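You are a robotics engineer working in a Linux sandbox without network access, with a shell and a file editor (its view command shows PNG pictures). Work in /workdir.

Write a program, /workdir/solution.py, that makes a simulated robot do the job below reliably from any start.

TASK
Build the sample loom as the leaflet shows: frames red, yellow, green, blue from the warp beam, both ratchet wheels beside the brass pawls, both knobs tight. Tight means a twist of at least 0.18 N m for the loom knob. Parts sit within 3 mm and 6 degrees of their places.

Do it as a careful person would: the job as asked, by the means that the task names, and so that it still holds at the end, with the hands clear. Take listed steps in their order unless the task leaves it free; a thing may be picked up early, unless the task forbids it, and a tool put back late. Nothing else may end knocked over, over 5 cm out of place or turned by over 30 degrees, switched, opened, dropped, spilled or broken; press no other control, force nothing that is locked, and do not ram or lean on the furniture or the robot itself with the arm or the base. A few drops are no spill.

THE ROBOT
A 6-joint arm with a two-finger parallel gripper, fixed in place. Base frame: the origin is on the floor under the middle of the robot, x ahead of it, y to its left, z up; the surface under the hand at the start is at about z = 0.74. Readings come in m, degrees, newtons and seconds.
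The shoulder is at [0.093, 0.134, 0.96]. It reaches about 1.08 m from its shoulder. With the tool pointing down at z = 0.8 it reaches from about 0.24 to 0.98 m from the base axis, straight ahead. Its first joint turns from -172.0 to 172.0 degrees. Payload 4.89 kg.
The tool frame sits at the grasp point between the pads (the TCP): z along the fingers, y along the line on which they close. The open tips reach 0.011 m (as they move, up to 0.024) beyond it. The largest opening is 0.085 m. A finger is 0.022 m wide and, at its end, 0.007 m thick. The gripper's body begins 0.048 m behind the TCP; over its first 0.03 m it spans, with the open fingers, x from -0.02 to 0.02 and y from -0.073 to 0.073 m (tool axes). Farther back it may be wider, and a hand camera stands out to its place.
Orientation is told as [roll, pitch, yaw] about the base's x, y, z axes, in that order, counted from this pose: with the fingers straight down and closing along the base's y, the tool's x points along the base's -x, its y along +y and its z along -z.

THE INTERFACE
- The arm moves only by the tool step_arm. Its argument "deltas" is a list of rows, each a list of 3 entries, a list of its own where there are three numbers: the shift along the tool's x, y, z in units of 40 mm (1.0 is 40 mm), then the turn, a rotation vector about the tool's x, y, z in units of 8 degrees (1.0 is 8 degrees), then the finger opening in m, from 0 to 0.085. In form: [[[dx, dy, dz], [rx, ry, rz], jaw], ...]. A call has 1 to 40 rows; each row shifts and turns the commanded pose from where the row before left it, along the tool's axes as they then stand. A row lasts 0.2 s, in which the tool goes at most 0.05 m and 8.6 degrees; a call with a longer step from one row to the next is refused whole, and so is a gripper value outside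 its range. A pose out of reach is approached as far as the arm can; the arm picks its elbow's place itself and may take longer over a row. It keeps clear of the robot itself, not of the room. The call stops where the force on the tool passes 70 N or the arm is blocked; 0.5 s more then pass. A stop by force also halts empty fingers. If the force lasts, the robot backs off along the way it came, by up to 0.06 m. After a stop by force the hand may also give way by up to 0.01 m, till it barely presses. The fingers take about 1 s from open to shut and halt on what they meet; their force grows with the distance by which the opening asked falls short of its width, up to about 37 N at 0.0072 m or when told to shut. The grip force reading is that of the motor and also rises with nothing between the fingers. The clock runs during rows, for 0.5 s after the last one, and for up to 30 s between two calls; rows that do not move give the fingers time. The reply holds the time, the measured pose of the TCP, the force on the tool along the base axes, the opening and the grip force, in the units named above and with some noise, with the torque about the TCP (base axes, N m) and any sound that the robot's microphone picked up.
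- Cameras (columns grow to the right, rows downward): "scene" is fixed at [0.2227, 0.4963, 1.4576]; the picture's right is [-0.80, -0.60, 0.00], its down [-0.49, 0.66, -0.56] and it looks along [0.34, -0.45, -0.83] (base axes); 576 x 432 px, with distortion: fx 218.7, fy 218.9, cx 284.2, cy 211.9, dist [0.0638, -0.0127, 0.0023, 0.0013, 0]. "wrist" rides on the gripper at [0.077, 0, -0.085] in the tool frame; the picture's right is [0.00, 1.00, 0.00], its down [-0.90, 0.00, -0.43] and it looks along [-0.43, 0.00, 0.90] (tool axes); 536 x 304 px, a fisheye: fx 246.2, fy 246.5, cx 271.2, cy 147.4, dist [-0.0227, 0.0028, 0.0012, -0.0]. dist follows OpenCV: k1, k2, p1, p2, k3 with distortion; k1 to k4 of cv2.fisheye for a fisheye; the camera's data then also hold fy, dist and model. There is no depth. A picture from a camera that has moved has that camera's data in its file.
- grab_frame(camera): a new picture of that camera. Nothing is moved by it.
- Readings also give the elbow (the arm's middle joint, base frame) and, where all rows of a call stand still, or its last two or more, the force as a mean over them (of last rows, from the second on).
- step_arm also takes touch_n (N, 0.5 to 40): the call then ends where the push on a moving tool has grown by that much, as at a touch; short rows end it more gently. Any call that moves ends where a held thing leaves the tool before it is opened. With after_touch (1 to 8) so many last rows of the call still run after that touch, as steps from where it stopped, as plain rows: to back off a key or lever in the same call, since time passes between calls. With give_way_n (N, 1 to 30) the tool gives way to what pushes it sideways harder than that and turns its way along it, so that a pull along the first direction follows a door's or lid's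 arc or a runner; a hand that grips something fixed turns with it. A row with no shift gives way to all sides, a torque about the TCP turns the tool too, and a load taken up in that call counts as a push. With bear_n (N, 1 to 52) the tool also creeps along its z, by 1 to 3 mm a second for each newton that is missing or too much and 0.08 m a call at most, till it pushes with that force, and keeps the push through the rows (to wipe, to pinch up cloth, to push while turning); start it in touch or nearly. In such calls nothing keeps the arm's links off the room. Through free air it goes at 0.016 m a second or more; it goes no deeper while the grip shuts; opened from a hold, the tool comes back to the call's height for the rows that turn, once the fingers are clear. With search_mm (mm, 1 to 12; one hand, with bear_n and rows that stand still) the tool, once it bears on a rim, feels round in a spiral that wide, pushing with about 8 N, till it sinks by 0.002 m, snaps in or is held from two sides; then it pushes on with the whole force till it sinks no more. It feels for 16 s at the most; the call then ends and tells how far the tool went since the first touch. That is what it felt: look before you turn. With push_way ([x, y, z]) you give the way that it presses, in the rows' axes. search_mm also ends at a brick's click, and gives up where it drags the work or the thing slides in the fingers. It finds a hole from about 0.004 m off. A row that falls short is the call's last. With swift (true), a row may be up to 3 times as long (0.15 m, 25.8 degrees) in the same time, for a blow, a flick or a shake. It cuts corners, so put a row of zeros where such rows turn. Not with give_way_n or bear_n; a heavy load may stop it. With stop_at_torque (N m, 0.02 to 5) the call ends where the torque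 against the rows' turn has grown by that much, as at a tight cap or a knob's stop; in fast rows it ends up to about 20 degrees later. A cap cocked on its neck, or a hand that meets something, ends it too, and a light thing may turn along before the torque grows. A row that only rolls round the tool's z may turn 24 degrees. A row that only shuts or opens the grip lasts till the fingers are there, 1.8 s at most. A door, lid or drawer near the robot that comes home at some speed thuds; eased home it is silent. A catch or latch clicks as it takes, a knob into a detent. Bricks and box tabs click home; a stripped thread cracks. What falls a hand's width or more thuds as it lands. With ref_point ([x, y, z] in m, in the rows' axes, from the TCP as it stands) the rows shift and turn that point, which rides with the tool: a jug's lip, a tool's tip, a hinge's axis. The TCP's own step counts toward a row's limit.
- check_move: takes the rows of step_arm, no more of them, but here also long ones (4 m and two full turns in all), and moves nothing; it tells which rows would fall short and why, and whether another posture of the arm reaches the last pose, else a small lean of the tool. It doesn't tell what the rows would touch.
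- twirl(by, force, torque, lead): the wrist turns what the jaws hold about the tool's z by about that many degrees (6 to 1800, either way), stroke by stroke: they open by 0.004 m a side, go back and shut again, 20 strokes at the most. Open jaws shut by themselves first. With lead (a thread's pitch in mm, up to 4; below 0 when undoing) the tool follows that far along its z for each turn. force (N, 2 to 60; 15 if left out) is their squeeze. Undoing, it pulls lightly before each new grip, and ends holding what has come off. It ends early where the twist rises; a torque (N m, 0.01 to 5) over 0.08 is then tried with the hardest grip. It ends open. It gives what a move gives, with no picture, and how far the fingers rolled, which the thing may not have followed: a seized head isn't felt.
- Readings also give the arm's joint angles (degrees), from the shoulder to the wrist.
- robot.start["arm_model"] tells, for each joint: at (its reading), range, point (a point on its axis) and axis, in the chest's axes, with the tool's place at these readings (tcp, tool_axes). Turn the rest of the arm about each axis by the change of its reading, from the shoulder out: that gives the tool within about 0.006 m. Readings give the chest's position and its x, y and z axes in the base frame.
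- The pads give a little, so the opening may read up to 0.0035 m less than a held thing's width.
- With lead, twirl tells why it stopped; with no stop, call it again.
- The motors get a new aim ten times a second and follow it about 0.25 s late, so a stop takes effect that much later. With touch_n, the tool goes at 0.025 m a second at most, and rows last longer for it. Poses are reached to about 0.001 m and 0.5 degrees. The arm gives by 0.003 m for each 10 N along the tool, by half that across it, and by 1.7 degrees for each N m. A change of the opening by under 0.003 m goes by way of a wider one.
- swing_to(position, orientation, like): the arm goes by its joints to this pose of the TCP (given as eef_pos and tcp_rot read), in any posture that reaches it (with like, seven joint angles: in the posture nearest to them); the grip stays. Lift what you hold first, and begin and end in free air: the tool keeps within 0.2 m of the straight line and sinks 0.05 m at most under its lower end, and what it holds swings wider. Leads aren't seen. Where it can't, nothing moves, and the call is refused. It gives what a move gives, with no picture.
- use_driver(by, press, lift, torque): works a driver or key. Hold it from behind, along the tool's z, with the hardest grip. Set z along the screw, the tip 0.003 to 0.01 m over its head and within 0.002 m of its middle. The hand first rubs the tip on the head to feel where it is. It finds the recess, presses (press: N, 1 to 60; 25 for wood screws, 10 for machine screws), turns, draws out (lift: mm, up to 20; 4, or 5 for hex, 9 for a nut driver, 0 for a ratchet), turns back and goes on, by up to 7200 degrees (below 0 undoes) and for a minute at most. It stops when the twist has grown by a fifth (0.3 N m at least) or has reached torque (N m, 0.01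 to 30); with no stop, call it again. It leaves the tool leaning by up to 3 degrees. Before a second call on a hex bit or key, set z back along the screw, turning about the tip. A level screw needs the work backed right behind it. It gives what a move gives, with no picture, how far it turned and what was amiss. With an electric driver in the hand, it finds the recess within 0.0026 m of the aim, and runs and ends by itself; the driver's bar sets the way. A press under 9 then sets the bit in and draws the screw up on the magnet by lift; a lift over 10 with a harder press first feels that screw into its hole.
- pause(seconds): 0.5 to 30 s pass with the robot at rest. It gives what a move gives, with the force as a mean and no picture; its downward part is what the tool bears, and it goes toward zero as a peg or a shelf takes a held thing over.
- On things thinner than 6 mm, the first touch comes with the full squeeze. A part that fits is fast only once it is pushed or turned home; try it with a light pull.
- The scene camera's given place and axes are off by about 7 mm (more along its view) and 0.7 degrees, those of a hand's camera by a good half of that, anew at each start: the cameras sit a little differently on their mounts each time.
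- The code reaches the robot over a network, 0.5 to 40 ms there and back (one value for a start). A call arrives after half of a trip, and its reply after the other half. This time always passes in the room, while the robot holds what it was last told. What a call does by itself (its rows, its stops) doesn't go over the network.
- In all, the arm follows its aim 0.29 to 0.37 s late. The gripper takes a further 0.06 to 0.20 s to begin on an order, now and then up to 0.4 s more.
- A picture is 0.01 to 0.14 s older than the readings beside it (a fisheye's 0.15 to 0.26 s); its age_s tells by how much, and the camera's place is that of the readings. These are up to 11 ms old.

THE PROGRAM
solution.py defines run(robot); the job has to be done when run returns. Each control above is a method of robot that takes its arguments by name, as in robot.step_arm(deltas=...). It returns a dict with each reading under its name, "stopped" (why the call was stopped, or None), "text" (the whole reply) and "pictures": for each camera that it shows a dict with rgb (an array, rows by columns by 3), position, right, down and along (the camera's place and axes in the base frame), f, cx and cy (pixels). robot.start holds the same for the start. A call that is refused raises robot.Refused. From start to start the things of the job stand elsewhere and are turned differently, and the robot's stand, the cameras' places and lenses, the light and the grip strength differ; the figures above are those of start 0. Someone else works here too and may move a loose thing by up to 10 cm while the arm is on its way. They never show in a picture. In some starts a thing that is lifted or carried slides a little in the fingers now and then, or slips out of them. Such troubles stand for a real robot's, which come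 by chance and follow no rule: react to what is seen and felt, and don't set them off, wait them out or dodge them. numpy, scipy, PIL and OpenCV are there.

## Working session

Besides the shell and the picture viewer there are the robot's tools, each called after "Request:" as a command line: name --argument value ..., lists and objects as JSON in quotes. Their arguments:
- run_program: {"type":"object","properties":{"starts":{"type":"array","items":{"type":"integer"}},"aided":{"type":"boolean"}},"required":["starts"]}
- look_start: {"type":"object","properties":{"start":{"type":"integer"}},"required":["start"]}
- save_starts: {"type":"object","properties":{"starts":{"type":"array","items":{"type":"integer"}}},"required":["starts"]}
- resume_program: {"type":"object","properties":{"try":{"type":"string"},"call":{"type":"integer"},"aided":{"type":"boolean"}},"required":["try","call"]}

Start 0 reads:
time: 0.0
eef_pos: [0.5605, 0.016, 1.0898]
tcp_rot: [0.0, 0.0, 0.0]
contact_force: [0.3, 0.6, 0.2]
wrist_torque: [-0.02, 0.0, 0.02]
finger_gap: 0.0853
grasp_force: 0.0
joint angles: [-13.7, -0.8, 0.0, 98.6, 97.8, 90.0, -13.7]
elbow: [0.0566, 0.0085, 1.385]
chest position: [-0.0002, 0.0002, 0.9602]
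chest axes: [[1.0, 0.0, 0.0], [0.0, 1.0, 0.0], [0.0, 0.0, 1.0]]
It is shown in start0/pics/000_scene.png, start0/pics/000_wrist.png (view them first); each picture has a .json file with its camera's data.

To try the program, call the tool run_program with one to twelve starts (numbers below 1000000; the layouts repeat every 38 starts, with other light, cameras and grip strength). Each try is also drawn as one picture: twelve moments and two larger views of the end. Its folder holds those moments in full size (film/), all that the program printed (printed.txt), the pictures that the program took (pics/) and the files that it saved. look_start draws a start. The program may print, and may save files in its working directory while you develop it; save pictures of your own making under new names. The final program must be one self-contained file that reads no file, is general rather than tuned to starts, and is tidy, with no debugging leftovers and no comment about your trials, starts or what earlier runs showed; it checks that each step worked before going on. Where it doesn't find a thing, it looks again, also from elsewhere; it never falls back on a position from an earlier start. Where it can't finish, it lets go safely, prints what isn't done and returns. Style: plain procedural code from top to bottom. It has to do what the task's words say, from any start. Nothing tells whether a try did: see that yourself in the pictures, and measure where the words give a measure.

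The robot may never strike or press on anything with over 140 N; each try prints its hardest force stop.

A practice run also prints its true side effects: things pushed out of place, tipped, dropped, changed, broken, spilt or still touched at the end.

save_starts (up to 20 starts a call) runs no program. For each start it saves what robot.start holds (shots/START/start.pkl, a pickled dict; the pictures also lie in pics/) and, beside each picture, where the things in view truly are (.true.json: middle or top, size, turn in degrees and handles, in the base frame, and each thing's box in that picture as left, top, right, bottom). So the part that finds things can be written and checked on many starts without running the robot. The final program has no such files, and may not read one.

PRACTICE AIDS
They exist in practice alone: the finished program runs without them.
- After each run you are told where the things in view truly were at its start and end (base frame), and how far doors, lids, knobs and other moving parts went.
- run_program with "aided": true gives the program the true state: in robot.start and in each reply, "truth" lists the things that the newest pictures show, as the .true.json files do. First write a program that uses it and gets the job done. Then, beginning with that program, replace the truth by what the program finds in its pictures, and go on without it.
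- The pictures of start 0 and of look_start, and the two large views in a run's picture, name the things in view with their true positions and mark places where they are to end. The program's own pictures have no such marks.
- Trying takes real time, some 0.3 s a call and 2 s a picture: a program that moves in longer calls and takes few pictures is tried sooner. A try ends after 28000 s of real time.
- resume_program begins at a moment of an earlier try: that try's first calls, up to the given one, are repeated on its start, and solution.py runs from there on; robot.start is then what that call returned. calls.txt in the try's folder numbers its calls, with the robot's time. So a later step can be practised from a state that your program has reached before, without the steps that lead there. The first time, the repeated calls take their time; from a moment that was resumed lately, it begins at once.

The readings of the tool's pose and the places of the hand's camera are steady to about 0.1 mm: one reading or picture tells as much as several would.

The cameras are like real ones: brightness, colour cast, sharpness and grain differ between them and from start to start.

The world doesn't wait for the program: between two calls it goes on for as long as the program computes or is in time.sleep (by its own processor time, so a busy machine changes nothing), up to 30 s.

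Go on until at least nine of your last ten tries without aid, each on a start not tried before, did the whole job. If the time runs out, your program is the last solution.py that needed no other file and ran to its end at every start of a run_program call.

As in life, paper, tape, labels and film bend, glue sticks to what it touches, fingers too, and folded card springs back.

```bash
cd /workdir; ls -laR . | head -50; cat start0/pics/*.json; nproc; free -g; python3 -V; pip list 2>/dev/null
```

```text
.:
total 16
drwxr-xr-x  4 agent agent 4096 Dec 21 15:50 .
drwxr-xr-x 22 root  root  4096 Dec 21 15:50 ..
drwxr-xr-x  2 agent agent 4096 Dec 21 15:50 pics
drwxr-xr-x  3 agent agent 4096 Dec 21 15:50 start0

./pics:
total 8
drwxr-xr-x 2 agent agent 4096 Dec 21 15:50 .
drwxr-xr-x 4 agent agent 4096 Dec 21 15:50 ..

./start0:
total 12
drwxr-xr-x 3 agent agent 4096 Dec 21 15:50 .
drwxr-xr-x 4 agent agent 4096 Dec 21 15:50 ..
drwxr-xr-x 2 agent agent 4096 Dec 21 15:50 pics

./start0/pics:
total 588
drwxr-xr-x 2 agent agent   4096 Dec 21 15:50 .
drwxr-xr-x 3 agent agent   4096 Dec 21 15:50 ..
-rw-r--r-- 1 agent agent    277 Jan  1  1970 000_scene.json
-rw-r--r-- 1 agent agent 335168 Jan  1  1970 000_scene.png
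-rw-r--r-- 1 agent agent    265 Jan  1  1970 000_wrist.json
-rw-r--r-- 1 agent agent 249825 Jan  1  1970 000_wrist.png
{"position": [0.2227, 0.4963, 1.4576], "right": [-0.8029, -0.5961, 0.0], "down": [-0.4929, 0.6638, -0.5626], "along": [0.3354, -0.4517, -0.8268], "f": 218.7, "cx": 284.2, "cy": 211.9, "fy": 218.9, "dist": [0.0638, -0.0127, 0.0023, 0.0013, 0], "model": "radial", "age_s": 0.094}{"position": [0.4834, 0.016, 1.1741], "right": [0.0001, 1.0, 0.0001], "down": [0.9028, -0.0001, 0.4301], "along": [0.4301, 0.0, -0.9028], "f": 246.2, "cx": 271.2, "cy": 147.4, "fy": 246.5, "dist": [-0.0227, 0.0028, 0.0012, -0.0], "model": "fisheye", "age_s": 0.203}2
               total        used        free      shared  buff/cache   available
Mem:               3           0           3           0           0           3
Swap:              0           0           0
Python 3.13.15
```

View /workdir/start0/pics/000_scene.png

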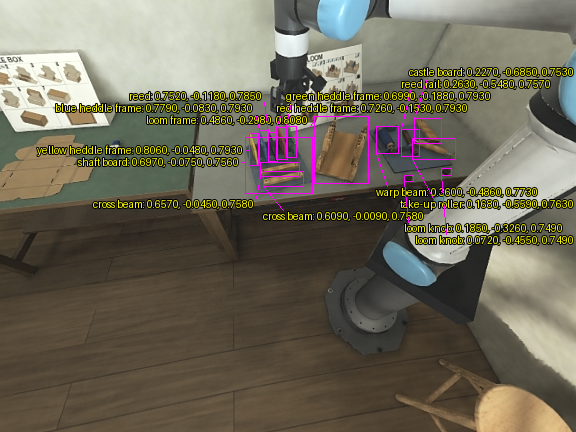

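View /workdir/start0/pics/000_wrist.png

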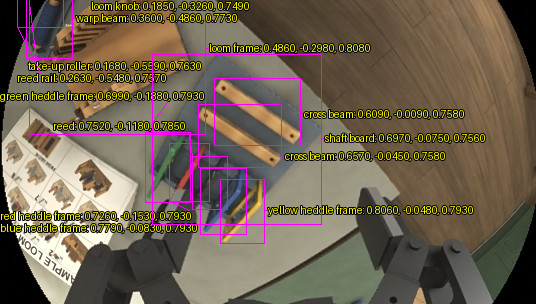

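Request:
save_starts --starts '[0,1,2,3,4,5,6,7,8,9,10,11,12,13,14,15,16,17,18,19]'

```text
shots/0: start.pkl, pics/000_scene.true.json, pics/000_wrist.true.json
shots/1: start.pkl, pics/000_scene.true.json, pics/000_wrist.true.json
shots/2: start.pkl, pics/000_scene.true.json, pics/000_wrist.true.json
shots/3: start.pkl, pics/000_scene.true.json, pics/000_wrist.true.json
shots/4: start.pkl, pics/000_scene.true.json, pics/000_wrist.true.json
shots/5: start.pkl, pics/000_scene.true.json, pics/000_wrist.true.json
shots/6: start.pkl, pics/000_scene.true.json, pics/000_wrist.true.json
shots/7: start.pkl, pics/000_scene.true.json, pics/000_wrist.true.json
shots/8: start.pkl, pics/000_scene.true.json, pics/000_wrist.true.json
shots/9: start.pkl, pics/000_scene.true.json, pics/000_wrist.true.json
shots/10: start.pkl, pics/000_scene.true.json, pics/000_wrist.true.json
shots/11: start.pkl, pics/000_scene.true.json, pics/000_wrist.true.json
shots/12: start.pkl, pics/000_scene.true.json, pics/000_wrist.true.json
shots/13: start.pkl, pics/000_scene.true.json, pics/000_wrist.true.json
shots/14: start.pkl, pics/000_scene.true.json, pics/000_wrist.true.json
shots/15: start.pkl, pics/000_scene.true.json, pics/000_wrist.true.json
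shots/16: start.pkl, pics/000_scene.true.json, pics/000_wrist.true.json
shots/17: start.pkl, pics/000_scene.true.json, pics/000_wrist.true.json
shots/18: start.pkl, pics/000_scene.true.json, pics/000_wrist.true.json
shots/19: start.pkl, pics/000_scene.true.json, pics/000_wrist.true.json
```

Request:
look_start --start 1

```text
time: 0.0
eef_pos: [0.118, -0.4941, 1.0673]
tcp_rot: [0.0, 0.0, 0.0]
contact_force: [-0.1, 0.1, 1.0]
wrist_torque: [0.0, -0.01, 0.0]
finger_gap: 0.0854
grasp_force: 0.1
joint angles: [-99.0, -0.7, 0.0, 101.9, 101.1, 90.0, -99.0]
elbow: [0.0678, 0.0044, 1.385]
chest position: [-0.0, 0.0001, 0.9599]
chest axes: [[1.0, 0.0, 0.0], [0.0, 1.0, 0.0], [0.0, 0.0, 1.0]]
pictures: runs/002_start1/pics/000_scene.png, runs/002_start1/pics/000_wrist.png
```

```bash
cd /workdir; ls -R shots/0 runs; cat shots/0/pics/000_scene.true.json; echo; cat shots/0/pics/000_wrist.true.json; python3 -c "
import pickle
d=pickle.load(open('shots/0/start.pkl','rb'))
for k,v in d.items():
    if k=='pictures':
        for c,p in v.items():
            print(c,{a:(b if a!='rgb' else b.shape) for a,b in p.items()})
    else: print(k,v)
"
```

```text
runs:
002_start1

runs/002_start1:
pics

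runs/002_start1/pics:
000_scene.json
000_scene.png
000_wrist.json
000_wrist.png

shots/0:
pics
start.pkl

shots/0/pics:
000_scene.json
000_scene.png
000_scene.true.json
000_wrist.json
000_wrist.png
000_wrist.true.json
{"time_s": 0.0, "things": [{"name": "loom frame", "centre": [0.486, -0.298, 0.808], "size": [0.304, 0.17, 0.136], "yaw": -73.0, "tilt": 0, "foot_top_z": [0.74, 0.876], "box": [314, 116, 368, 183]}, {"name": "red heddle frame", "centre": [0.726, -0.153, 0.793], "size": [0.008, 0.13, 0.08], "yaw": -127.0, "tilt": 0, "foot_top_z": [0.753, 0.833], "box": [276, 127, 287, 159]}, {"name": "yellow heddle frame", "centre": [0.806, -0.048, 0.793], "size": [0.008, 0.13, 0.08], "yaw": -127.0, "tilt": 0, "foot_top_z": [0.753, 0.833], "box": [249, 133, 258, 165]}, {"name": "green heddle frame", "centre": [0.699, -0.188, 0.793], "size": [0.008, 0.13, 0.08], "yaw": -127.0, "tilt": 0, "foot_top_z": [0.753, 0.833], "box": [286, 126, 296, 157]}, {"name": "blue heddle frame", "centre": [0.779, -0.083, 0.793], "size": [0.008, 0.13, 0.08], "yaw": -127.0, "tilt": 0, "foot_top_z": [0.753, 0.833], "box": [259, 130, 268, 162]}, {"name": "reed", "centre": [0.752, -0.118, 0.785], "size": [0.008, 0.13, 0.064], "yaw": -127.0, "tilt": 0, "foot_top_z": [0.753, 0.817], "box": [268, 132, 277, 161]}, {"name": "warp beam", "centre": [0.36, -0.486, 0.773], "size": [0.041, 0.176, 0.041], "yaw": -133.0, "tilt": 0, "foot_top_z": [0.752, 0.794], "box": [376, 126, 398, 153]}, {"name": "take-up roller", "centre": [0.168, -0.559, 0.763], "size": [0.031, 0.176, 0.031], "yaw": 88.0, "tilt": 144, "foot_top_z": [0.741, 0.784], "box": [412, 138, 455, 159]}, {"name": "cross beam", "centre": [0.657, -0.045, 0.758], "size": [0.022, 0.172, 0.018], "yaw": -37.0, "tilt": 0, "foot_top_z": [0.749, 0.767], "box":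 [260, 162, 299, 176]}, {"name": "cross beam", "centre": [0.609, -0.009, 0.758], "size": [0.022, 0.172, 0.018], "yaw": -37.0, "tilt": 0, "foot_top_z": [0.749, 0.767], "box": [263, 171, 303, 186]}, {"name": "reed rail", "centre": [0.263, -0.548, 0.757], "size": [0.02, 0.172, 0.016], "yaw": 38.0, "tilt": 0, "foot_top_z": [0.749, 0.765], "box": [401, 129, 419, 156]}, {"name": "castle board", "centre": [0.227, -0.685, 0.753], "size": [0.05, 0.172, 0.012], "yaw": 41.0, "tilt": 14, "foot_top_z": [0.74, 0.767], "box": [414, 118, 441, 143]}, {"name": "loom knob", "centre": [0.185, -0.326, 0.749], "size": [0.028, 0.028, 0.018], "yaw": 16.0, "tilt": 0, "foot_top_z": [0.74, 0.758], "box": [404, 175, 413, 181]}, {"name": "loom knob", "centre": [0.072, -0.455, 0.749], "size": [0.028, 0.028, 0.018], "yaw": -55.0, "tilt": 0, "foot_top_z": [0.74, 0.758], "box": [441, 168, 451, 175]}, {"name": "shaft board", "centre": [0.697, -0.075, 0.756], "size": [0.24, 0.3, 0.033], "yaw": -127.0, "tilt": 0, "foot_top_z": [0.74, 0.773], "box": [245, 137, 312, 193]}]}
{"time_s": 0.0, "things": [{"name": "loom frame", "centre": [0.486, -0.298, 0.808], "size": [0.304, 0.17, 0.136], "yaw": -73.0, "tilt": 0, "foot_top_z": [0.74, 0.876], "box": [29, -32, 205, 134]}, {"name": "red heddle frame", "centre": [0.726, -0.153, 0.793], "size": [0.008, 0.13, 0.08], "yaw": -127.0, "tilt": 0, "foot_top_z": [0.753, 0.833], "box": [169, 143, 209, 201]}, {"name": "yellow heddle frame", "centre": [0.806, -0.048, 0.793], "size": [0.008, 0.13, 0.08], "yaw": -127.0, "tilt": 0, "foot_top_z": [0.753, 0.833], "box": [220, 179, 264, 243]}, {"name": "green heddle frame", "centre": [0.699, -0.188, 0.793], "size": [0.008, 0.13, 0.08], "yaw": -127.0, "tilt": 0, "foot_top_z": [0.753, 0.833], "box": [145, 132, 190, 202]}, {"name": "blue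 heddle frame", "centre": [0.779, -0.083, 0.793], "size": [0.008, 0.13, 0.08], "yaw": -127.0, "tilt": 0, "foot_top_z": [0.753, 0.833], "box": [200, 168, 246, 234]}, {"name": "reed", "centre": [0.752, -0.118, 0.785], "size": [0.008, 0.13, 0.064], "yaw": -127.0, "tilt": 0, "foot_top_z": [0.753, 0.817], "box": [192, 156, 227, 209]}, {"name": "warp beam", "centre": [0.36, -0.486, 0.773], "size": [0.041, 0.176, 0.041], "yaw": -133.0, "tilt": 0, "foot_top_z": [0.752, 0.794], "box": [26, -23, 72, 58]}, {"name": "take-up roller", "centre": [0.168, -0.559, 0.763], "size": [0.031, 0.176, 0.031], "yaw": 88.0, "tilt": 144, "foot_top_z": [0.741, 0.784], "box": [28, -33, 44, -6]}, {"name": "cross beam", "centre": [0.657, -0.045, 0.758], "size": [0.022, 0.172, 0.018], "yaw": -37.0, "tilt": 0, "foot_top_z": [0.749, 0.767], "box": [198, 104, 281, 167]}, {"name": "cross beam", "centre": [0.609, -0.009, 0.758], "size": [0.022, 0.172, 0.018], "yaw": -37.0, "tilt": 0, "foot_top_z": [0.749, 0.767], "box": [214, 78, 300, 145]}, {"name": "reed rail", "centre": [0.263, -0.548, 0.757], "size": [0.02, 0.172, 0.016], "yaw": 38.0, "tilt": 0, "foot_top_z": [0.749, 0.765], "box": [17, -47, 63, 27]}, {"name": "castle board", "centre": [0.227, -0.685, 0.753], "size": [0.05, 0.172, 0.012], "yaw": 41.0, "tilt": 14, "foot_top_z": [0.74, 0.767]}, {"name": "loom knob", "centre": [0.185, -0.326, 0.749], "size": [0.028, 0.028, 0.018], "yaw": 16.0, "tilt": 0, "foot_top_z": [0.74, 0.758], "box": [91, -83, 117, -59]}, {"name": "loom knob", "centre": [0.072, -0.455, 0.749], "size": [0.028, 0.028, 0.018], "yaw": -55.0, "tilt": 0, "foot_top_z": [0.74, 0.758]}, {"name": "shaft board", "centre": [0.697, -0.075, 0.756], "size": [0.24, 0.3, 0.033], "yaw": -127.0, "tilt": 0, "foot_top_z": [0.74, 0.773], "box": [152, 54,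 321, 224]}]}stopped None
text time: 0.0
eef_pos: [0.5605, 0.016, 1.0898]
tcp_rot: [0.0, 0.0, 0.0]
contact_force: [0.3, 0.6, 0.2]
wrist_torque: [-0.02, 0.0, 0.02]
finger_gap: 0.0853
grasp_force: 0.0
joint angles: [-13.7, -0.8, 0.0, 98.6, 97.8, 90.0, -13.7]
elbow: [0.0566, 0.0085, 1.385]
chest position: [-0.0002, 0.0002, 0.9602]
chest axes: [[1.0, 0.0, 0.0], [0.0, 1.0, 0.0], [0.0, 0.0, 1.0]]
time 0.0
eef_pos [0.5605, 0.016, 1.0898]
tcp_rot [0.0, 0.0, 0.0]
contact_force [0.3, 0.6, 0.2]
wrist_torque [-0.02, 0.0, 0.02]
finger_gap 0.0853
grasp_force 0.0
joint angles [-13.7, -0.8, 0.0, 98.6, 97.8, 90.0, -13.7]
elbow [0.0566, 0.0085, 1.385]
chest position [-0.0002, 0.0002, 0.9602]
chest axes [[1.0, 0.0, 0.0], [0.0, 1.0, 0.0], [0.0, 0.0, 1.0]]
scene {'position': array([0.2227, 0.4963, 1.4576]), 'right': array([-0.8029, -0.5961,  0.    ]), 'down': array([-0.4929,  0.6638, -0.5626]), 'along': array([ 0.3354, -0.4517, -0.8268]), 'f': 218.7, 'cx': 284.2, 'cy': 211.9, 'fy': 218.9, 'dist': array([ 0.0638, -0.0127,  0.0023,  0.0013,  0.    ]), 'model': 'radial', 'age_s': 0.094, 'rgb': (432, 576, 3)}
wrist {'position': array([0.4834, 0.016 , 1.1741]), 'right': array([1.e-04, 1.e+00, 1.e-04]), 'down': array([ 9.028e-01, -1.000e-04,  4.301e-01]), 'along': array([ 0.4301,  0.    , -0.9028]), 'f': 246.2, 'cx': 271.2, 'cy': 147.4, 'fy': 246.5, 'dist': array([-0.0227,  0.0028,  0.0012, -0.    ]), 'model': 'fisheye', 'age_s': 0.203, 'rgb': (304, 536, 3)}
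arm_model {'at': [-13.7, -0.82, 0.0, 98.59, 97.78, 90.0, -13.7], 'range': [[-170.0, 170.0], [-95.0, 112.0], [0.0, 0.0], [2.0, 164.0], [-66.0, 273.0], [-170.0, 170.0], [-175.0, 175.0]], 'point': [[0.06, 0.0, 0.0], [0.0927, 0.1341, 0.0], [0.0927, 0.1341, 0.0], [0.0557, 0.0082, 0.425], [0.4331, -0.0837, 0.3719], [0.4632, 0.0397, 0.3719], [0.5603, 0.016, 0.2719]], 'axis': [[0.0, 0.0, 1.0], [0.2368, 0.9716, 0.0], [0.0, 0.0, 0.0], [0.2368, 0.9716, 0.0], [-0.2368, -0.9716, 0.0], [-0.9716, 0.2368, 0.0], [0.0001, 0.0, -1.0]], 'slides': [False, False, False, False, False, False, False], 'tcp': [0.5603, 0.016, 0.1299], 'tool_axes': [[-1.0, 0.0, -0.0001], [0.0, 1.0, 0.0], [0.0001, 0.0, -1.0]]}
```

View /workdir/runs/002_start1/pics/000_scene.png

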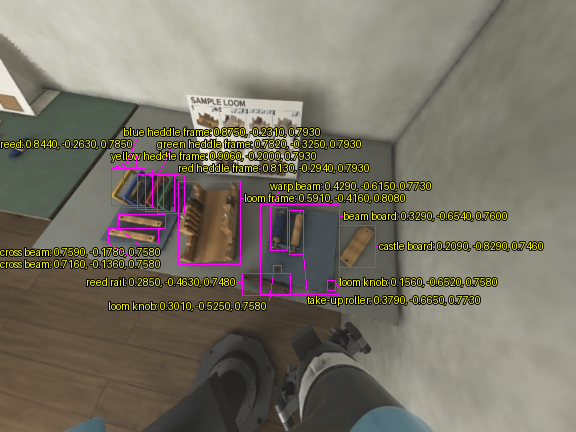

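View /workdir/runs/002_start1/pics/000_wrist.png

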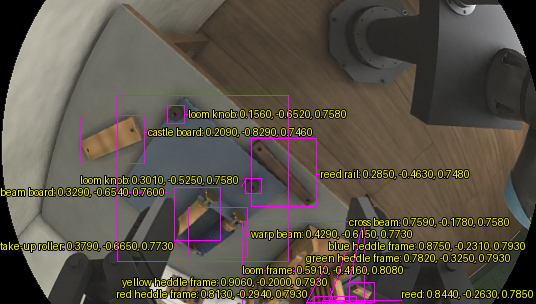

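```bash
cd /workdir; cat > tab.py <<'E'
import json,sys,pickle
for s in sys.argv[1:]:
    T={}
    for c in ['scene','wrist']:
        for t in json.load(open(f'shots/{s}/pics/000_{c}.true.json'))['things']:
            T[(t['name'],tuple(t['centre']))]=t
    d=pickle.load(open(f'shots/{s}/start.pkl','rb'))
    print('==',s,d['eef_pos'],d['tcp_rot'],d['pictures']['scene']['position'],d['chest position'],d['arm_model']['point'][0])
    for k,t in T.items():
        if 'heddle' in t['name'] : continue
        print('  ',t['name'][:10],t['centre'],t['yaw'],t['tilt'],end=';')
    print()
E
python3 tab.py $(seq 0 19)
```

```text
== 0 [0.5605, 0.016, 1.0898] [0.0, 0.0, 0.0] [0.2227 0.4963 1.4576] [-0.0002, 0.0002, 0.9602] [0.06, 0.0, 0.0]
   loom frame [0.486, -0.298, 0.808] -73.0 0;   reed [0.752, -0.118, 0.785] -127.0 0;   warp beam [0.36, -0.486, 0.773] -133.0 0;   take-up ro [0.168, -0.559, 0.763] 88.0 144;   cross beam [0.657, -0.045, 0.758] -37.0 0;   cross beam [0.609, -0.009, 0.758] -37.0 0;   reed rail [0.263, -0.548, 0.757] 38.0 0;   castle boa [0.227, -0.685, 0.753] 41.0 14;   loom knob [0.185, -0.326, 0.749] 16.0 0;   loom knob [0.072, -0.455, 0.749] -55.0 0;   shaft boar [0.697, -0.075, 0.756] -127.0 0;
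== 1 [0.118, -0.4941, 1.0673] [0.0, 0.0, 0.0] [ 0.2226 -0.5018  1.4568] [-0.0, 0.0001, 0.9599] [0.06, 0.0, 0.0]
   loom frame [0.591, -0.416, 0.808] -32.0 0;   reed [0.844, -0.263, 0.785] -135.0 0;   warp beam [0.429, -0.615, 0.773] -135.0 0;   take-up ro [0.379, -0.665, 0.773] -135.0 0;   cross beam [0.759, -0.178, 0.758] -45.0 0;   cross beam [0.716, -0.136, 0.758] -45.0 0;   reed rail [0.285, -0.463, 0.748] 129.0 0;   castle boa [0.209, -0.829, 0.746] 16.0 0;   loom knob [0.301, -0.525, 0.758] -99.0 0;   loom knob [0.156, -0.652, 0.758] -20.0 0;   beam board [0.329, -0.654, 0.76] -135.0 0;
== 2 [0.5089, -0.163, 1.0348] [0.0, 0.0, 0.0] [0.4024 0.4938 1.46  ] [0.0001, 0.0, 0.9601] [0.06, 0.0, 0.0]
   loom frame [0.636, -0.27, 0.808] 130.0 0;   reed [0.862, -0.142, 0.785] -136.0 0;   warp beam [0.499, -0.472, 0.762] -52.0 2;   take-up ro [0.182, -0.635, 0.754] 46.0 1;   cross beam [0.779, -0.056, 0.758] -46.0 0;   cross beam [0.714, -0.022, 0.758] 132.0 0;   reed rail [0.357, -0.628, 0.757] -138.0 0;   castle boa [0.311, -0.709, 0.755] -162.0 0;   loom knob [0.426, -0.41, 0.749] 111.0 0;   loom knob [0.228, -0.484, 0.758] -55.0 0;   shaft boar [0.813, -0.092, 0.756] -136.0 0;
== 3 [0.6252, -0.1223, 1.0373] [0.0, 0.0, 0.0] [0.402  0.6426 1.4616] [-0.0, -0.0002, 0.96] [0.06, 0.0, 0.0]
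   loom frame [0.548, -0.308, 0.808] -34.0 0;   reed [0.831, -0.11, 0.785] -135.0 0;   warp beam [0.449, -0.475, 0.773] -138.0 0;   take-up ro [0.202, -0.62, 0.758] 172.0 4;   cross beam [0.746, -0.025, 0.758] -45.0 0;   cross beam [0.66, 0.072, 0.749] -39.0 0;   reed rail [0.355, -0.562, 0.757] -138.0 0;   castle boa [0.305, -0.607, 0.755] -138.0 0;   loom knob [0.267, -0.4, 0.758] 121.0 0;   loom knob [0.117, -0.535, 0.749] 55.0 0;   shaft boar [0.781, -0.06, 0.756] -135.0 0;
== 4 [0.5606, -0.0025, 1.0913] [0.0, 0.0, 0.0] [0.4019 0.4927 1.3011] [0.0001, 0.0001, 0.9601] [0.06, 0.0, 0.0]
   loom frame [0.566, -0.363, 0.808] -57.0 0;   reed [0.841, -0.191, 0.785] -135.0 0;   warp beam [0.452, -0.555, 0.773] -139.0 0;   take-up ro [0.238, -0.728, 0.767] -60.0 8;   cross beam [0.757, -0.106, 0.758] -45.0 0;   cross beam [0.699, -0.051, 0.758] -69.0 0;   reed rail [0.357, -0.641, 0.757] -139.0 0;   castle boa [0.306, -0.685, 0.755] -139.0 0;   loom knob [0.261, -0.432, 0.754] 36.0 90;   loom knob [0.208, -0.608, 0.758] -162.0 0;   shaft boar [0.792, -0.141, 0.756] -135.0 0;
== 5 [0.2856, -0.4101, 1.0349] [0.0, 0.0, 0.0] [0.3997 0.4928 1.4605] [-0.0, -0.0001, 0.9599] [0.06, 0.0, 0.0]
   loom frame [0.535, -0.399, 0.808] 15.0 0;   reed [0.795, -0.216, 0.785] -135.0 0;   warp beam [0.387, -0.579, 0.773] -134.0 0;   take-up ro [0.227, -0.771, 0.769] -145.0 15;   cross beam [0.711, -0.131, 0.758] -45.0 0;   cross beam [0.641, -0.07, 0.758] 103.0 0;   reed rail [0.3, -0.673, 0.757] -134.0 0;   castle boa [0.178, -0.771, 0.752] 150.0 4;   loom knob [0.272, -0.513, 0.758] -143.0 0;   loom knob [0.085, -0.602, 0.752] 160.0 43;   beam board [0.288, -0.62, 0.76] -134.0 0;
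== 6 [0.1668, -0.4871, 1.0841] [-0.1, 0.0, 0.0] [ 0.3994 -0.6483  1.4564] [0.0002, 0.0001, 0.9599] [0.06, 0.0, 0.0]
   loom frame [0.458, -0.317, 0.808] -155.0 0;   reed [0.76, -0.18, 0.785] -135.0 0;   warp beam [0.35, -0.533, 0.773] -134.0 0;   take-up ro [0.183, -0.706, 0.766] -159.0 2;   cross beam [0.675, -0.096, 0.758] -45.0 0;   cross beam [0.633, -0.053, 0.758] -45.0 0;   reed rail [0.262, -0.626, 0.757] -134.0 0;   castle boa [0.152, -0.725, 0.746] 48.0 0;   loom knob [0.222, -0.454, 0.758] -23.0 0;   loom knob [0.084, -0.538, 0.758] 32.0 0;   beam board [0.251, -0.573, 0.76] -134.0 0;
== 7 [0.3953, -0.3709, 1.0224] [0.0, 0.0, 0.0] [ 0.4    -0.4994  1.2962] [0.0, 0.0, 0.96] [0.06, 0.0, 0.0]
   loom frame [0.57, -0.456, 0.808] -19.0 0;   reed [0.795, -0.286, 0.785] -135.0 0;   warp beam [0.423, -0.646, 0.773] -134.0 0;   take-up ro [0.188, -0.766, 0.761] -13.0 4;   cross beam [0.711, -0.202, 0.758] -45.0 0;   cross beam [0.668, -0.159, 0.758] -45.0 0;   reed rail [0.274, -0.655, 0.757] 56.0 0;   castle boa [0.289, -0.789, 0.755] -134.0 0;   loom knob [0.201, -0.535, 0.749] -171.0 0;   loom knob [0.111, -0.621, 0.749] 160.0 0;   beam board [0.324, -0.687, 0.76] -134.0 0;
== 8 [0.4982, -0.3111, 1.0277] [0.0, 0.0, 0.0] [ 0.4026 -0.5011  1.4562] [-0.0, 0.0001, 0.96] [0.06, 0.0, 0.0]
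   loom frame [0.573, -0.452, 0.808] -123.0 0;   reed [0.827, -0.252, 0.785] -141.0 0;   warp beam [0.437, -0.629, 0.773] -133.0 0;   take-up ro [0.389, -0.68, 0.773] -133.0 0;   cross beam [0.752, -0.158, 0.758] -51.0 0;   cross beam [0.733, -0.097, 0.758] -47.0 0;   reed rail [0.403, -0.784, 0.757] -142.0 0;   castle boa [0.201, -0.763, 0.753] -44.0 4;   loom knob [0.231, -0.523, 0.749] -127.0 0;   loom knob [0.202, -0.599, 0.758] -99.0 0;   shaft boar [0.783, -0.197, 0.756] -141.0 0;
== 9 [0.2985, -0.3564, 1.0808] [0.0, 0.0, 0.0] [0.3999 0.4932 1.4598] [-0.0001, -0.0001, 0.9601] [0.06, 0.0, 0.0]
   loom frame [0.504, -0.361, 0.808] 117.0 0;   reed [0.775, -0.141, 0.785] -130.0 0;   warp beam [0.393, -0.509, 0.773] -135.0 0;   take-up ro [0.297, -0.574, 0.763] 71.0 1;   cross beam [0.684, -0.063, 0.758] -40.0 0;   cross beam [0.624, -0.049, 0.758] -52.0 0;   reed rail [0.098, -0.67, 0.748] -130.0 0;   castle boa [0.228, -0.661, 0.755] 48.0 0;   loom knob [0.219, -0.427, 0.758] 109.0 0;   loom knob [0.12, -0.534, 0.758] 135.0 0;   beam board [0.293, -0.548, 0.76] -135.0 0;
== 10 [0.5566, 0.0623, 1.1015] [-0.1, 0.0, 0.0] [ 0.0546 -0.4987  1.4572] [-0.0001, 0.0001, 0.9601] [0.06, 0.0, 0.0]
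   loom frame [0.554, -0.42, 0.808] -150.0 0;   reed [0.821, -0.243, 0.785] -141.0 0;   warp beam [0.437, -0.628, 0.773] -137.0 0;   take-up ro [0.619, -0.697, 0.755] 132.0 176;   cross beam [0.722, -0.16, 0.758] 135.0 0;   cross beam [0.707, -0.103, 0.758] -51.0 0;   reed rail [0.29, -0.827, 0.756] -35.0 5;   castle boa [0.232, -0.759, 0.754] 131.0 5;   loom knob [0.227, -0.524, 0.749] 84.0 0;   loom knob [0.202, -0.662, 0.758] -90.0 0;
== 11 [0.4968, -0.3223, 1.0772] [0.0, 0.0, 0.0] [ 0.0529 -0.5024  1.2971] [0.0001, 0.0, 0.96] [0.06, 0.0, 0.0]
   loom frame [0.462, -0.469, 0.808] 28.0 0;   reed [0.745, -0.303, 0.785] -133.0 0;   warp beam [0.351, -0.682, 0.773] -132.0 0;   take-up ro [0.201, -0.919, 0.754] 42.0 1;   cross beam [0.658, -0.221, 0.758] -43.0 0;   cross beam [0.614, -0.18, 0.758] -43.0 0;   reed rail [0.317, -0.882, 0.757] -153.0 6;   castle boa [0.081, -0.752, 0.754] 55.0 13;   loom knob [0.187, -0.578, 0.758] -31.0 0;   loom knob [0.186, -0.697, 0.758] -38.0 0;   shaft boar [0.694, -0.255, 0.756] -133.0 0;
== 12 [0.2801, -0.5514, 1.0999] [0.0, 0.0, 0.0] [0.4032 0.4935 1.4606] [0.0001, -0.0, 0.96] [0.06, 0.0, 0.0]
   loom frame [0.515, -0.454, 0.808] 145.0 0;   reed [0.785, -0.2, 0.785] -135.0 0;   warp beam [0.391, -0.566, 0.773] -135.0 0;   take-up ro [0.3, -0.761, 0.775] 29.0 0;   cross beam [0.699, -0.115, 0.758] -45.0 0;   cross beam [0.656, -0.073, 0.758] -45.0 0;   reed rail [0.302, -0.657, 0.757] -135.0 0;   castle boa [0.254, -0.704, 0.755] -135.0 0;   loom knob [0.252, -0.527, 0.758] -173.0 0;   loom knob [0.161, -0.51, 0.753] -78.0 45;   beam board [0.292, -0.604, 0.76] -135.0 0;
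== 13 [0.3208, -0.3049, 1.0929] [-0.1, 0.0, 0.0] [0.4034 0.6424 1.302 ] [-0.0, -0.0, 0.96] [0.06, 0.0, 0.0]
   loom frame [0.546, -0.271, 0.808] 76.0 0;   reed [0.779, -0.053, 0.785] -134.0 0;   warp beam [0.4, -0.454, 0.773] -136.0 0;   take-up ro [0.266, -0.681, 0.757] -152.0 60;   cross beam [0.692, 0.03, 0.758] -44.0 0;   cross beam [0.649, 0.072, 0.758] -44.0 0;   reed rail [0.31, -0.545, 0.757] -136.0 0;   castle boa [0.188, -0.63, 0.746] -148.0 0;   loom knob [0.244, -0.323, 0.751] 56.0 13;   loom knob [0.262, -0.261, 0.749] 171.0 0;   beam board [0.3, -0.492, 0.76] -136.0 0;
== 14 [0.376, -0.2591, 1.0794] [0.0, 0.0, 0.0] [0.4037 0.4933 1.3015] [0.0002, 0.0, 0.9601] [0.06, 0.0, 0.0]
   loom frame [0.535, -0.293, 0.808] 130.0 0;   reed [0.807, -0.153, 0.785] -132.0 0;   warp beam [0.418, -0.517, 0.773] -133.0 0;   take-up ro [0.547, -0.609, 0.754] 140.0 126;   cross beam [0.717, -0.074, 0.758] -42.0 0;   cross beam [0.663, -0.063, 0.758] -43.0 0;   reed rail [0.142, -0.692, 0.748] 17.0 0;   castle boa [0.362, -0.679, 0.755] -147.0 0;   loom knob [0.281, -0.497, 0.758] -52.0 0;   loom knob [0.092, -0.507, 0.749] -5.0 0;
== 15 [0.52, -0.3292, 1.1125] [0.0, 0.0, 0.0] [0.4033 0.4931 1.4614] [0.0, 0.0, 0.96] [0.06, 0.0, 0.0]
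   loom frame [0.462, -0.402, 0.808] 60.0 0;   reed [0.732, -0.227, 0.785] -136.0 0;   warp beam [0.336, -0.589, 0.773] -137.0 0;   take-up ro [0.476, -0.851, 0.755] 127.0 59;   cross beam [0.649, -0.141, 0.758] -46.0 0;   cross beam [0.586, -0.076, 0.758] -76.0 0;   reed rail [0.244, -0.679, 0.757] -137.0 0;   castle boa [0.155, -0.81, 0.752] 139.0 4;   loom knob [0.199, -0.469, 0.758] -102.0 0;   loom knob [0.046, -0.679, 0.749] -25.0 0;   shaft boar [0.683, -0.177, 0.756] -136.0 0;   loom leafl [0.705, -0.628, 0.873] -138.0 0;
== 16 [0.4188, -0.4692, 1.0605] [0.0, 0.0, 0.0] [ 0.0546 -0.5021  1.2979] [0.0, 0.0001, 0.96] [0.06, 0.0, 0.0]
   loom frame [0.439, -0.642, 0.808] 116.0 0;   reed [0.705, -0.416, 0.785] -138.0 0;   warp beam [0.299, -0.777, 0.773] -132.0 0;   take-up ro [0.107, -0.979, 0.768] -39.0 8;   cross beam [0.625, -0.326, 0.758] -48.0 0;   cross beam [0.585, -0.281, 0.758] -48.0 0;   reed rail [0.215, -0.874, 0.757] -132.0 0;   castle boa [0.17, -0.982, 0.754] -160.0 7;   loom knob [0.104, -0.722, 0.758] -94.0 0;   loom knob [0.056, -0.77, 0.758] -72.0 0;   shaft boar [0.658, -0.363, 0.756] -138.0 0;
== 17 [0.3996, -0.4687, 1.0311] [0.0, 0.0, 0.0] [0.4027 0.6427 1.4623] [-0.0, -0.0001, 0.96] [0.06, 0.0, 0.0]
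   loom frame [0.546, -0.22, 0.808] 117.0 0;   reed [0.786, -0.064, 0.785] -137.0 0;   warp beam [0.402, -0.355, 0.761] 41.0 0;   take-up ro [0.343, -0.519, 0.773] -135.0 0;   cross beam [0.704, 0.023, 0.758] -47.0 0;   cross beam [0.663, 0.067, 0.758] -47.0 0;   reed rail [0.303, -0.561, 0.757] -135.0 0;   castle boa [0.154, -0.622, 0.752] 94.0 4;   loom knob [0.312, -0.244, 0.749] -112.0 0;   loom knob [0.202, -0.435, 0.758] 3.0 0;   beam board [0.293, -0.508, 0.76] -135.0 0;   loom leafl [0.792, -0.482, 0.873] -135.0 0;
== 18 [0.4237, -0.1529, 1.0939] [0.0, 0.0, 0.0] [0.2198 0.6427 1.4601] [0.0001, 0.0001, 0.9601] [0.06, 0.0, 0.0]
   loom frame [0.512, -0.445, 0.808] -125.0 0;   reed [0.762, -0.261, 0.785] -137.0 0;   warp beam [0.358, -0.615, 0.773] -135.0 0;   take-up ro [0.042, -0.866, 0.754] -174.0 163;   cross beam [0.681, -0.173, 0.758] -47.0 0;   cross beam [0.605, -0.132, 0.758] 167.0 0;   reed rail [0.269, -0.707, 0.757] -135.0 0;   castle boa [0.194, -0.856, 0.746] -159.0 0;   loom knob [0.215, -0.567, 0.758] -19.0 0;   loom knob [0.097, -0.722, 0.749] 80.0 0;
== 19 [0.5607, -0.0079, 1.102] [0.0, 0.0, 0.0] [0.2225 0.4934 1.4603] [-0.0001, 0.0001, 0.9602] [0.06, 0.0, 0.0]
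   loom frame [0.453, -0.457, 0.808] -161.0 0;   reed [0.689, -0.251, 0.785] -135.0 0;   warp beam [0.285, -0.623, 0.773] -134.0 0;   take-up ro [0.003, -0.918, 0.755] 35.0 130;   cross beam [0.605, -0.166, 0.758] -45.0 0;   cross beam [0.562, -0.124, 0.758] -45.0 0;   reed rail [0.25, -0.766, 0.757] -140.0 0;   castle boa [0.164, -0.852, 0.753] 127.0 5;   loom knob [0.086, -0.524, 0.749] 117.0 0;   loom knob [0.1, -0.705, 0.758] 129.0 0;   shaft boar [0.64, -0.202, 0.756] -135.0 0;
```

```bash
mkdir -p /workdir/dev; cd /workdir; cat > dev/lib0.py <<'E'
import numpy as np, cv2, pickle, time
from scipy.spatial.transform import Rotation as Rot
R0=np.diag([-1.,1.,-1.])
S={}
def rot_of(r): return Rot.from_euler('xyz',r['tcp_rot'],degrees=True).as_matrix()@R0
def rpy_of(R): return Rot.from_matrix(R@R0.T).as_euler('xyz',degrees=True)
def Rz(d): return Rot.from_euler('z',d,degrees=True).as_matrix()
def down(yaw): return Rz(yaw)@R0
def init(robot):
    S['robot']=robot; S['r']=robot.start; S['p']=np.array(robot.start['eef_pos']); S['R']=rot_of(robot.start); S['jaw']=0.085; S['n']=0
def rows_to(p,R,jaw,step=0.045,ang=8.0):
    p0,Ra=S['p'],S['R']
    rv=Rot.from_matrix(Ra.T@R).as_rotvec()
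    n=int(max(1,np.ceil(np.linalg.norm(p-p0)/step),np.ceil(np.degrees(np.linalg.norm(rv))/ang)))
    rows=[]
    for i in range(n):
        Ri=Ra@Rot.from_rotvec(rv*i/n).as_matrix()
        rows.append([list(map(float,Ri.T@(p-p0)/n/0.04)),list(map(float,np.degrees(rv)/n/8)),float(jaw)])
    return rows
def move(p,R=None,jaw=None,step=0.045,**kw):
    p=np.array(p,float)
    if R is None: R=S['R']
    if jaw is None: jaw=S['jaw']
    rows=rows_to(p,R,jaw,step)
    for i in range(0,len(rows),40):
        r=S['robot'].step_arm(deltas=rows[i:i+40],**kw)
        if r['stopped']: break
    S['r']=r;S['jaw']=jaw
    if r['stopped']:
        print('STOP',r['stopped']); S['p']=np.array(r['eef_pos']);S['R']=rot_of(r)
    else: S['p']=p;S['R']=R
    return r
CAMP=np.array([0.077,0,-0.085]); 
CAMR=np.array([[0,1,0],[-0.9028,0,-0.4301],[-0.4301,0,0.9028]]).T
def cam_pose(pos,along,right):
    along=np.array(along,float);along/=np.linalg.norm(along)
    right=np.array(right,float);right-=along*(right@along);right/=np.linalg.norm(right)
    C=np.stack([right,np.cross(along,right),along],1)
    R=Rot.from_matrix(C@CAMR.T).as_matrix()
    return np.array(pos)-R@CAMP,R
def snap(name):
    r=S['robot'].grab_frame(camera='wrist')
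    pickle.dump(dict(r),open(f'{name}.pkl','wb'))
    return r
def thing(name,r=None):
    return [t for t in (r or S['robot'].start)['truth'] if t['name']==name]
E
cat > dev/ex1.py <<'E'
def run(robot):
    init(robot)
    print(type(robot.start['truth']), robot.start['truth'][:1])
    L=np.array([0.792, -0.482, 0.873])
    n=np.array([-1,1,0])/2**.5
    right=np.array([-1,-1,0])/2**.5
    t=time.time()
    r=move([0.5,-0.3,1.15]); print(r['text'],r['pictures'].keys(),time.time()-t)
    k=0
    for off,dz,dist in [(0,0,0.30),(-0.11,0.03,0.21),(0,0.03,0.21),(0.11,0.03,0.21),(-0.11,-0.04,0.21),(0,-0.04,0.21),(0.11,-0.04,0.21)]:
        al=-n*np.cos(0.6)+np.array([0,0,-np.sin(0.6)])
        tgt=L+right*off+[0,0,dz]
        p,R=cam_pose(tgt-al*dist,al,-right)
        print(p,rpy_of(R))
        r=move(p,R); print(r['text'])
        t=time.time()
        r=snap(f'leaf{k}');k+=1
        print(r['text'],time.time()-t)
        print(r.get('truth'))
E
cat dev/lib0.py dev/ex1.py > solution.py; cat shots/17/pics/000_scene.true.json | python3 -c "
import json,sys
for t in json.load(sys.stdin)['things']: print(t)"; python3 -c "
from PIL import Image
im=Image.open('shots/17/pics/000_scene.png');im.resize((1152,864),Image.LANCZOS).save('/tmp/a.png')"
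```

```text
{'name': 'loom frame', 'centre': [0.546, -0.22, 0.808], 'size': [0.304, 0.17, 0.136], 'yaw': 117.0, 'tilt': 0, 'foot_top_z': [0.74, 0.876], 'box': [297, 270, 354, 335]}
{'name': 'red heddle frame', 'centre': [0.754, -0.094, 0.793], 'size': [0.008, 0.13, 0.08], 'yaw': -137.0, 'tilt': 0, 'foot_top_z': [0.753, 0.833], 'box': [263, 287, 275, 321]}
{'name': 'yellow heddle frame', 'centre': [0.85, -0.004, 0.793], 'size': [0.008, 0.13, 0.08], 'yaw': -137.0, 'tilt': 0, 'foot_top_z': [0.753, 0.833], 'box': [234, 295, 244, 332]}
{'name': 'green heddle frame', 'centre': [0.722, -0.124, 0.793], 'size': [0.008, 0.13, 0.08], 'yaw': -137.0, 'tilt': 0, 'foot_top_z': [0.753, 0.833], 'box': [272, 284, 284, 318]}
{'name': 'blue heddle frame', 'centre': [0.818, -0.034, 0.793], 'size': [0.008, 0.13, 0.08], 'yaw': -137.0, 'tilt': 0, 'foot_top_z': [0.753, 0.833], 'box': [244, 292, 255, 328]}
{'name': 'reed', 'centre': [0.786, -0.064, 0.785], 'size': [0.008, 0.13, 0.064], 'yaw': -137.0, 'tilt': 0, 'foot_top_z': [0.753, 0.817], 'box': [254, 292, 265, 324]}
{'name': 'warp beam', 'centre': [0.402, -0.355, 0.761], 'size': [0.041, 0.176, 0.041], 'yaw': 41.0, 'tilt': 0, 'foot_top_z': [0.74, 0.781], 'box': [342, 279, 368, 304]}
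{'name': 'take-up roller', 'centre': [0.343, -0.519, 0.773], 'size': [0.031, 0.176, 0.031], 'yaw': -135.0, 'tilt': 0, 'foot_top_z': [0.758, 0.788], 'box': [356, 266, 383, 286]}
{'name': 'cross beam', 'centre': [0.704, 0.023, 0.758], 'size': [0.022, 0.172, 0.018], 'yaw': -47.0, 'tilt': 0, 'foot_top_z': [0.749, 0.767], 'box': [246, 323, 290, 346]}
{'name': 'cross beam', 'centre': [0.663, 0.067, 0.758], 'size': [0.022, 0.172, 0.018], 'yaw': -47.0, 'tilt': 0, 'foot_top_z': [0.749, 0.767], 'box': [249, 335, 296, 360]}
{'name': 'reed rail', 'centre': [0.303, -0.561, 0.757], 'size': [0.02, 0.172, 0.016], 'yaw': -135.0, 'tilt': 0, 'foot_top_z': [0.749, 0.765], 'box': [362, 265, 390, 285]}
{'name': 'castle board', 'centre': [0.154, -0.622, 0.752], 'size': [0.05, 0.172, 0.012], 'yaw': 94.0, 'tilt': 4, 'foot_top_z': [0.74, 0.763], 'box': [386, 269, 421, 281]}
{'name': 'loom knob', 'centre': [0.312, -0.244, 0.749], 'size': [0.028, 0.028, 0.018], 'yaw': -112.0, 'tilt': 0, 'foot_top_z': [0.74, 0.758], 'box': [372, 310, 379, 317]}
{'name': 'loom knob', 'centre': [0.202, -0.435, 0.758], 'size': [0.028, 0.028, 0.018], 'yaw': 3.0, 'tilt': 0, 'foot_top_z': [0.749, 0.767], 'box': [395, 289, 402, 294]}
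{'name': 'beam board', 'centre': [0.293, -0.508, 0.76], 'size': [0.26, 0.3, 0.04], 'yaw': -135.0, 'tilt': 0, 'foot_top_z': [0.74, 0.78], 'box': [340, 263, 421, 309]}
{'name': 'loom leaflet', 'centre': [0.792, -0.482, 0.873], 'size': [0.42, 0.193, 0.265], 'yaw': -135.0, 'tilt': 0, 'foot_top_z': [0.74, 1.005], 'box': [252, 220, 326, 285]}
```

View /tmp/a.png

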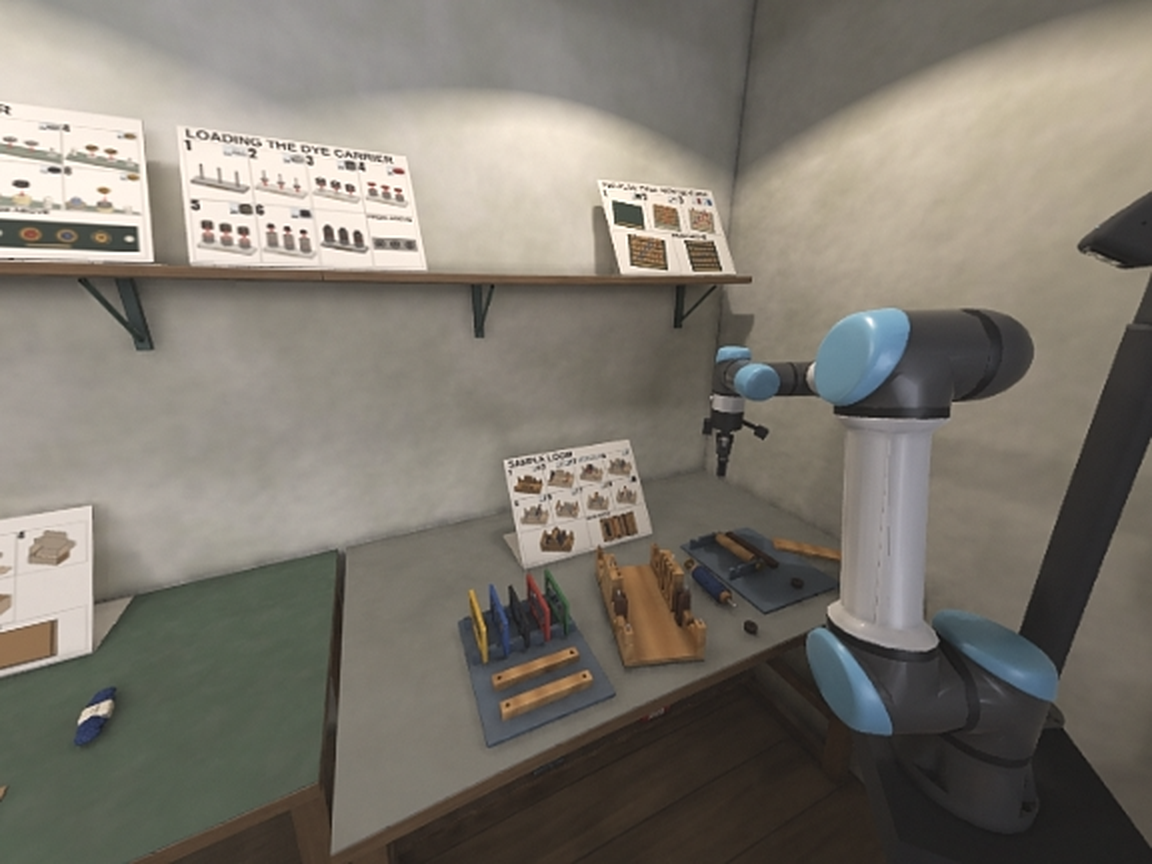

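Request:
run_program --starts '[17]' --aided true

```text
start 17: the program ran to its end; ended at 14 s after 15 calls; force stops 0; side effects: none; picture: runs/003_start17/film.png
truly, at the start (base frame, m): loom frame middle [0.546, -0.22, 0.808], turned 117.0 degrees; red heddle frame middle [0.754, -0.094, 0.793], turned -137.0 degrees; yellow heddle frame middle [0.85, -0.004, 0.793], turned -137.0 degrees; green heddle frame middle [0.722, -0.124, 0.793], turned -137.0 degrees; blue heddle frame middle [0.818, -0.034, 0.793], turned -137.0 degrees; reed middle [0.786, -0.064, 0.785], turned -137.0 degrees; warp beam middle [0.402, -0.355, 0.761], turned 41.0 degrees; take-up roller middle [0.343, -0.519, 0.773], turned -135.0 degrees; cross beam middle [0.704, 0.023, 0.758], turned -47.0 degrees; cross beam middle [0.663, 0.067, 0.758], turned -47.0 degrees; reed rail middle [0.303, -0.561, 0.757], turned -135.0 degrees; castle board middle [0.154, -0.622, 0.752], turned 94.0 degrees; loom knob middle [0.312, -0.244, 0.749], turned -112.0 degrees; loom knob middle [0.202, -0.435, 0.758], turned 3.0 degrees; beam board middle [0.293, -0.508, 0.76], turned -135.0 degrees; loom leaflet middle [0.792, -0.482, 0.873], turned -135.0 degrees
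truly, at the end (base frame, m): loom frame middle [0.546, -0.22, 0.808], turned 117.0 degrees; red heddle frame middle [0.754, -0.094, 0.793], turned -137.0 degrees; yellow heddle frame middle [0.85, -0.004, 0.793], turned -137.0 degrees; green heddle frame middle [0.722, -0.124, 0.793], turned -137.0 degrees; blue heddle frame middle [0.818, -0.034, 0.793], turned -137.0 degrees; reed middle [0.786, -0.064, 0.785], turned -137.0 degrees; warp beam middle [0.402, -0.355, 0.761], turned 41.0 degrees; take-up roller middle [0.343, -0.519, 0.773], turned -135.0 degrees; cross beam middle [0.704, 0.023, 0.758], turned -47.0 degrees; cross beam middle [0.663, 0.067, 0.758], turned -47.0 degrees; reed rail middle [0.303, -0.561, 0.757], turned -135.0 degrees; castle board middle [0.154, -0.622, 0.752], turned 94.0 degrees; loom knob middle [0.312, -0.244, 0.749], turned -112.0 degrees; loom knob middle [0.202, -0.435, 0.758], turned 3.0 degrees; loom leaflet middle [0.792, -0.482, 0.873], turned -135.0 degrees; beam board middle [0.293, -0.508, 0.76], turned -135.0 degrees
about the tool's z of: [180.0, -170.0]
chest position: [-0.0001, -0.0002, 0.96]
chest axes: [[1.0, -0.0001, 0.0001], [0.0001, 1.0, 0.0001], [-0.0001, -0.0001, 1.0]]
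taken 1.1650047302246094
[{'name': 'loom frame', 'centre': [0.546, -0.22, 0.808], 'size': [0.304, 0.17, 0.136], 'yaw': 117.0, 'tilt': 0, 'foot_top_z': [0.74, 0.876]}, {'name': 'red heddle frame', 'centre': [0.754, -0.094, 0.793], 'size': [0.008, 0.13, 0.08], 'yaw': -137.0, 'tilt': 0, 'foot_top_z': [0.753, 0.833]}, {'name': 'yellow heddle frame', 'centre': [0.85, -0.004, 0.793], 'size': [0.008, 0.13, 0.08], 'yaw': -137.0, 'tilt': 0, 'foot_top_z': [0.753, 0.833]}, {'name': 'green heddle frame', 'centre': [0.722, -0.124, 0.793], 'size': [0.008, 0.13, 0.08], 'yaw': -137.0, 'tilt': 0, 'foot_top_z': [0.753, 0.833]}, {'name': 'blue heddle frame', 'centre': [0.818, -0.034, 0.793], 'size': [0.008, 0.13, 0.08], 'yaw': -137.0, 'tilt': 0, 'foot_top_z': [0.753, 0.833]}, {'name': 'reed', 'centre': [0.786, -0.064, 0.785], 'size': [0.008, 0.13, 0.064], 'yaw': -137.0, 'tilt': 0, 'foot_top_z': [0.753, 0.817]}, {'name': 'warp beam', 'centre': [0.402, -0.355, 0.761], 'size': [0.041, 0.176, 0.041], 'yaw': 41.0, 'tilt': 0, 'foot_top_z': [0.74, 0.781]}, {'name': 'take-up roller', 'centre': [0.343, -0.519, 0.773], 'size': [0.031, 0.176, 0.031], 'yaw': -135.0, 'tilt': 0, 'foot_top_z': [0.758, 0.788]}, {'name': 'cross beam', 'centre': [0.704, 0.023, 0.758], 'size': [0.022, 0.172, 0.018], 'yaw': -47.0, 'tilt': 0, 'foot_top_z': [0.749, 0.767]}, {'name': 'cross beam', 'centre': [0.663, 0.067, 0.758], 'size': [0.022, 0.172, 0.018], 'yaw': -47.0, 'tilt': 0, 'foot_top_z': [0.749, 0.767]}, {'name': 'reed rail', 'centre': [0.303, -0.561, 0.757], 'size': [0.02, 0.172, 0.016], 'yaw': -135.0, 'tilt': 0, 'foot_top_z': [0.749, 0.765]}, {'name': 'castle board', 'centre': [0.154, -0.622, 0.752], 'size': [0.05, 0.172, 0.012], 'yaw': 94.0, 'tilt': 4, 'foot_top_z': [0.74, 0.763]}, {'name': 'loom knob', 'centre': [0.312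, -0.244, 0.749], 'size': [0.028, 0.028, 0.018], 'yaw': -112.0, 'tilt': 0, 'foot_top_z': [0.74, 0.758]}, {'name': 'loom knob', 'centre': [0.202, -0.435, 0.758], 'size': [0.028, 0.028, 0.018], 'yaw': 3.0, 'tilt': 0, 'foot_top_z': [0.749, 0.767]}, {'name': 'loom leaflet', 'centre': [0.792, -0.482, 0.873], 'size': [0.42, 0.193, 0.265], 'yaw': -135.0, 'tilt': 0, 'foot_top_z': [0.74, 1.005]}, {'name': 'beam board', 'centre': [0.293, -0.508, 0.76], 'size': [0.26, 0.3, 0.04], 'yaw': -135.0, 'tilt': 0, 'foot_top_z': [0.74, 0.78]}]
```

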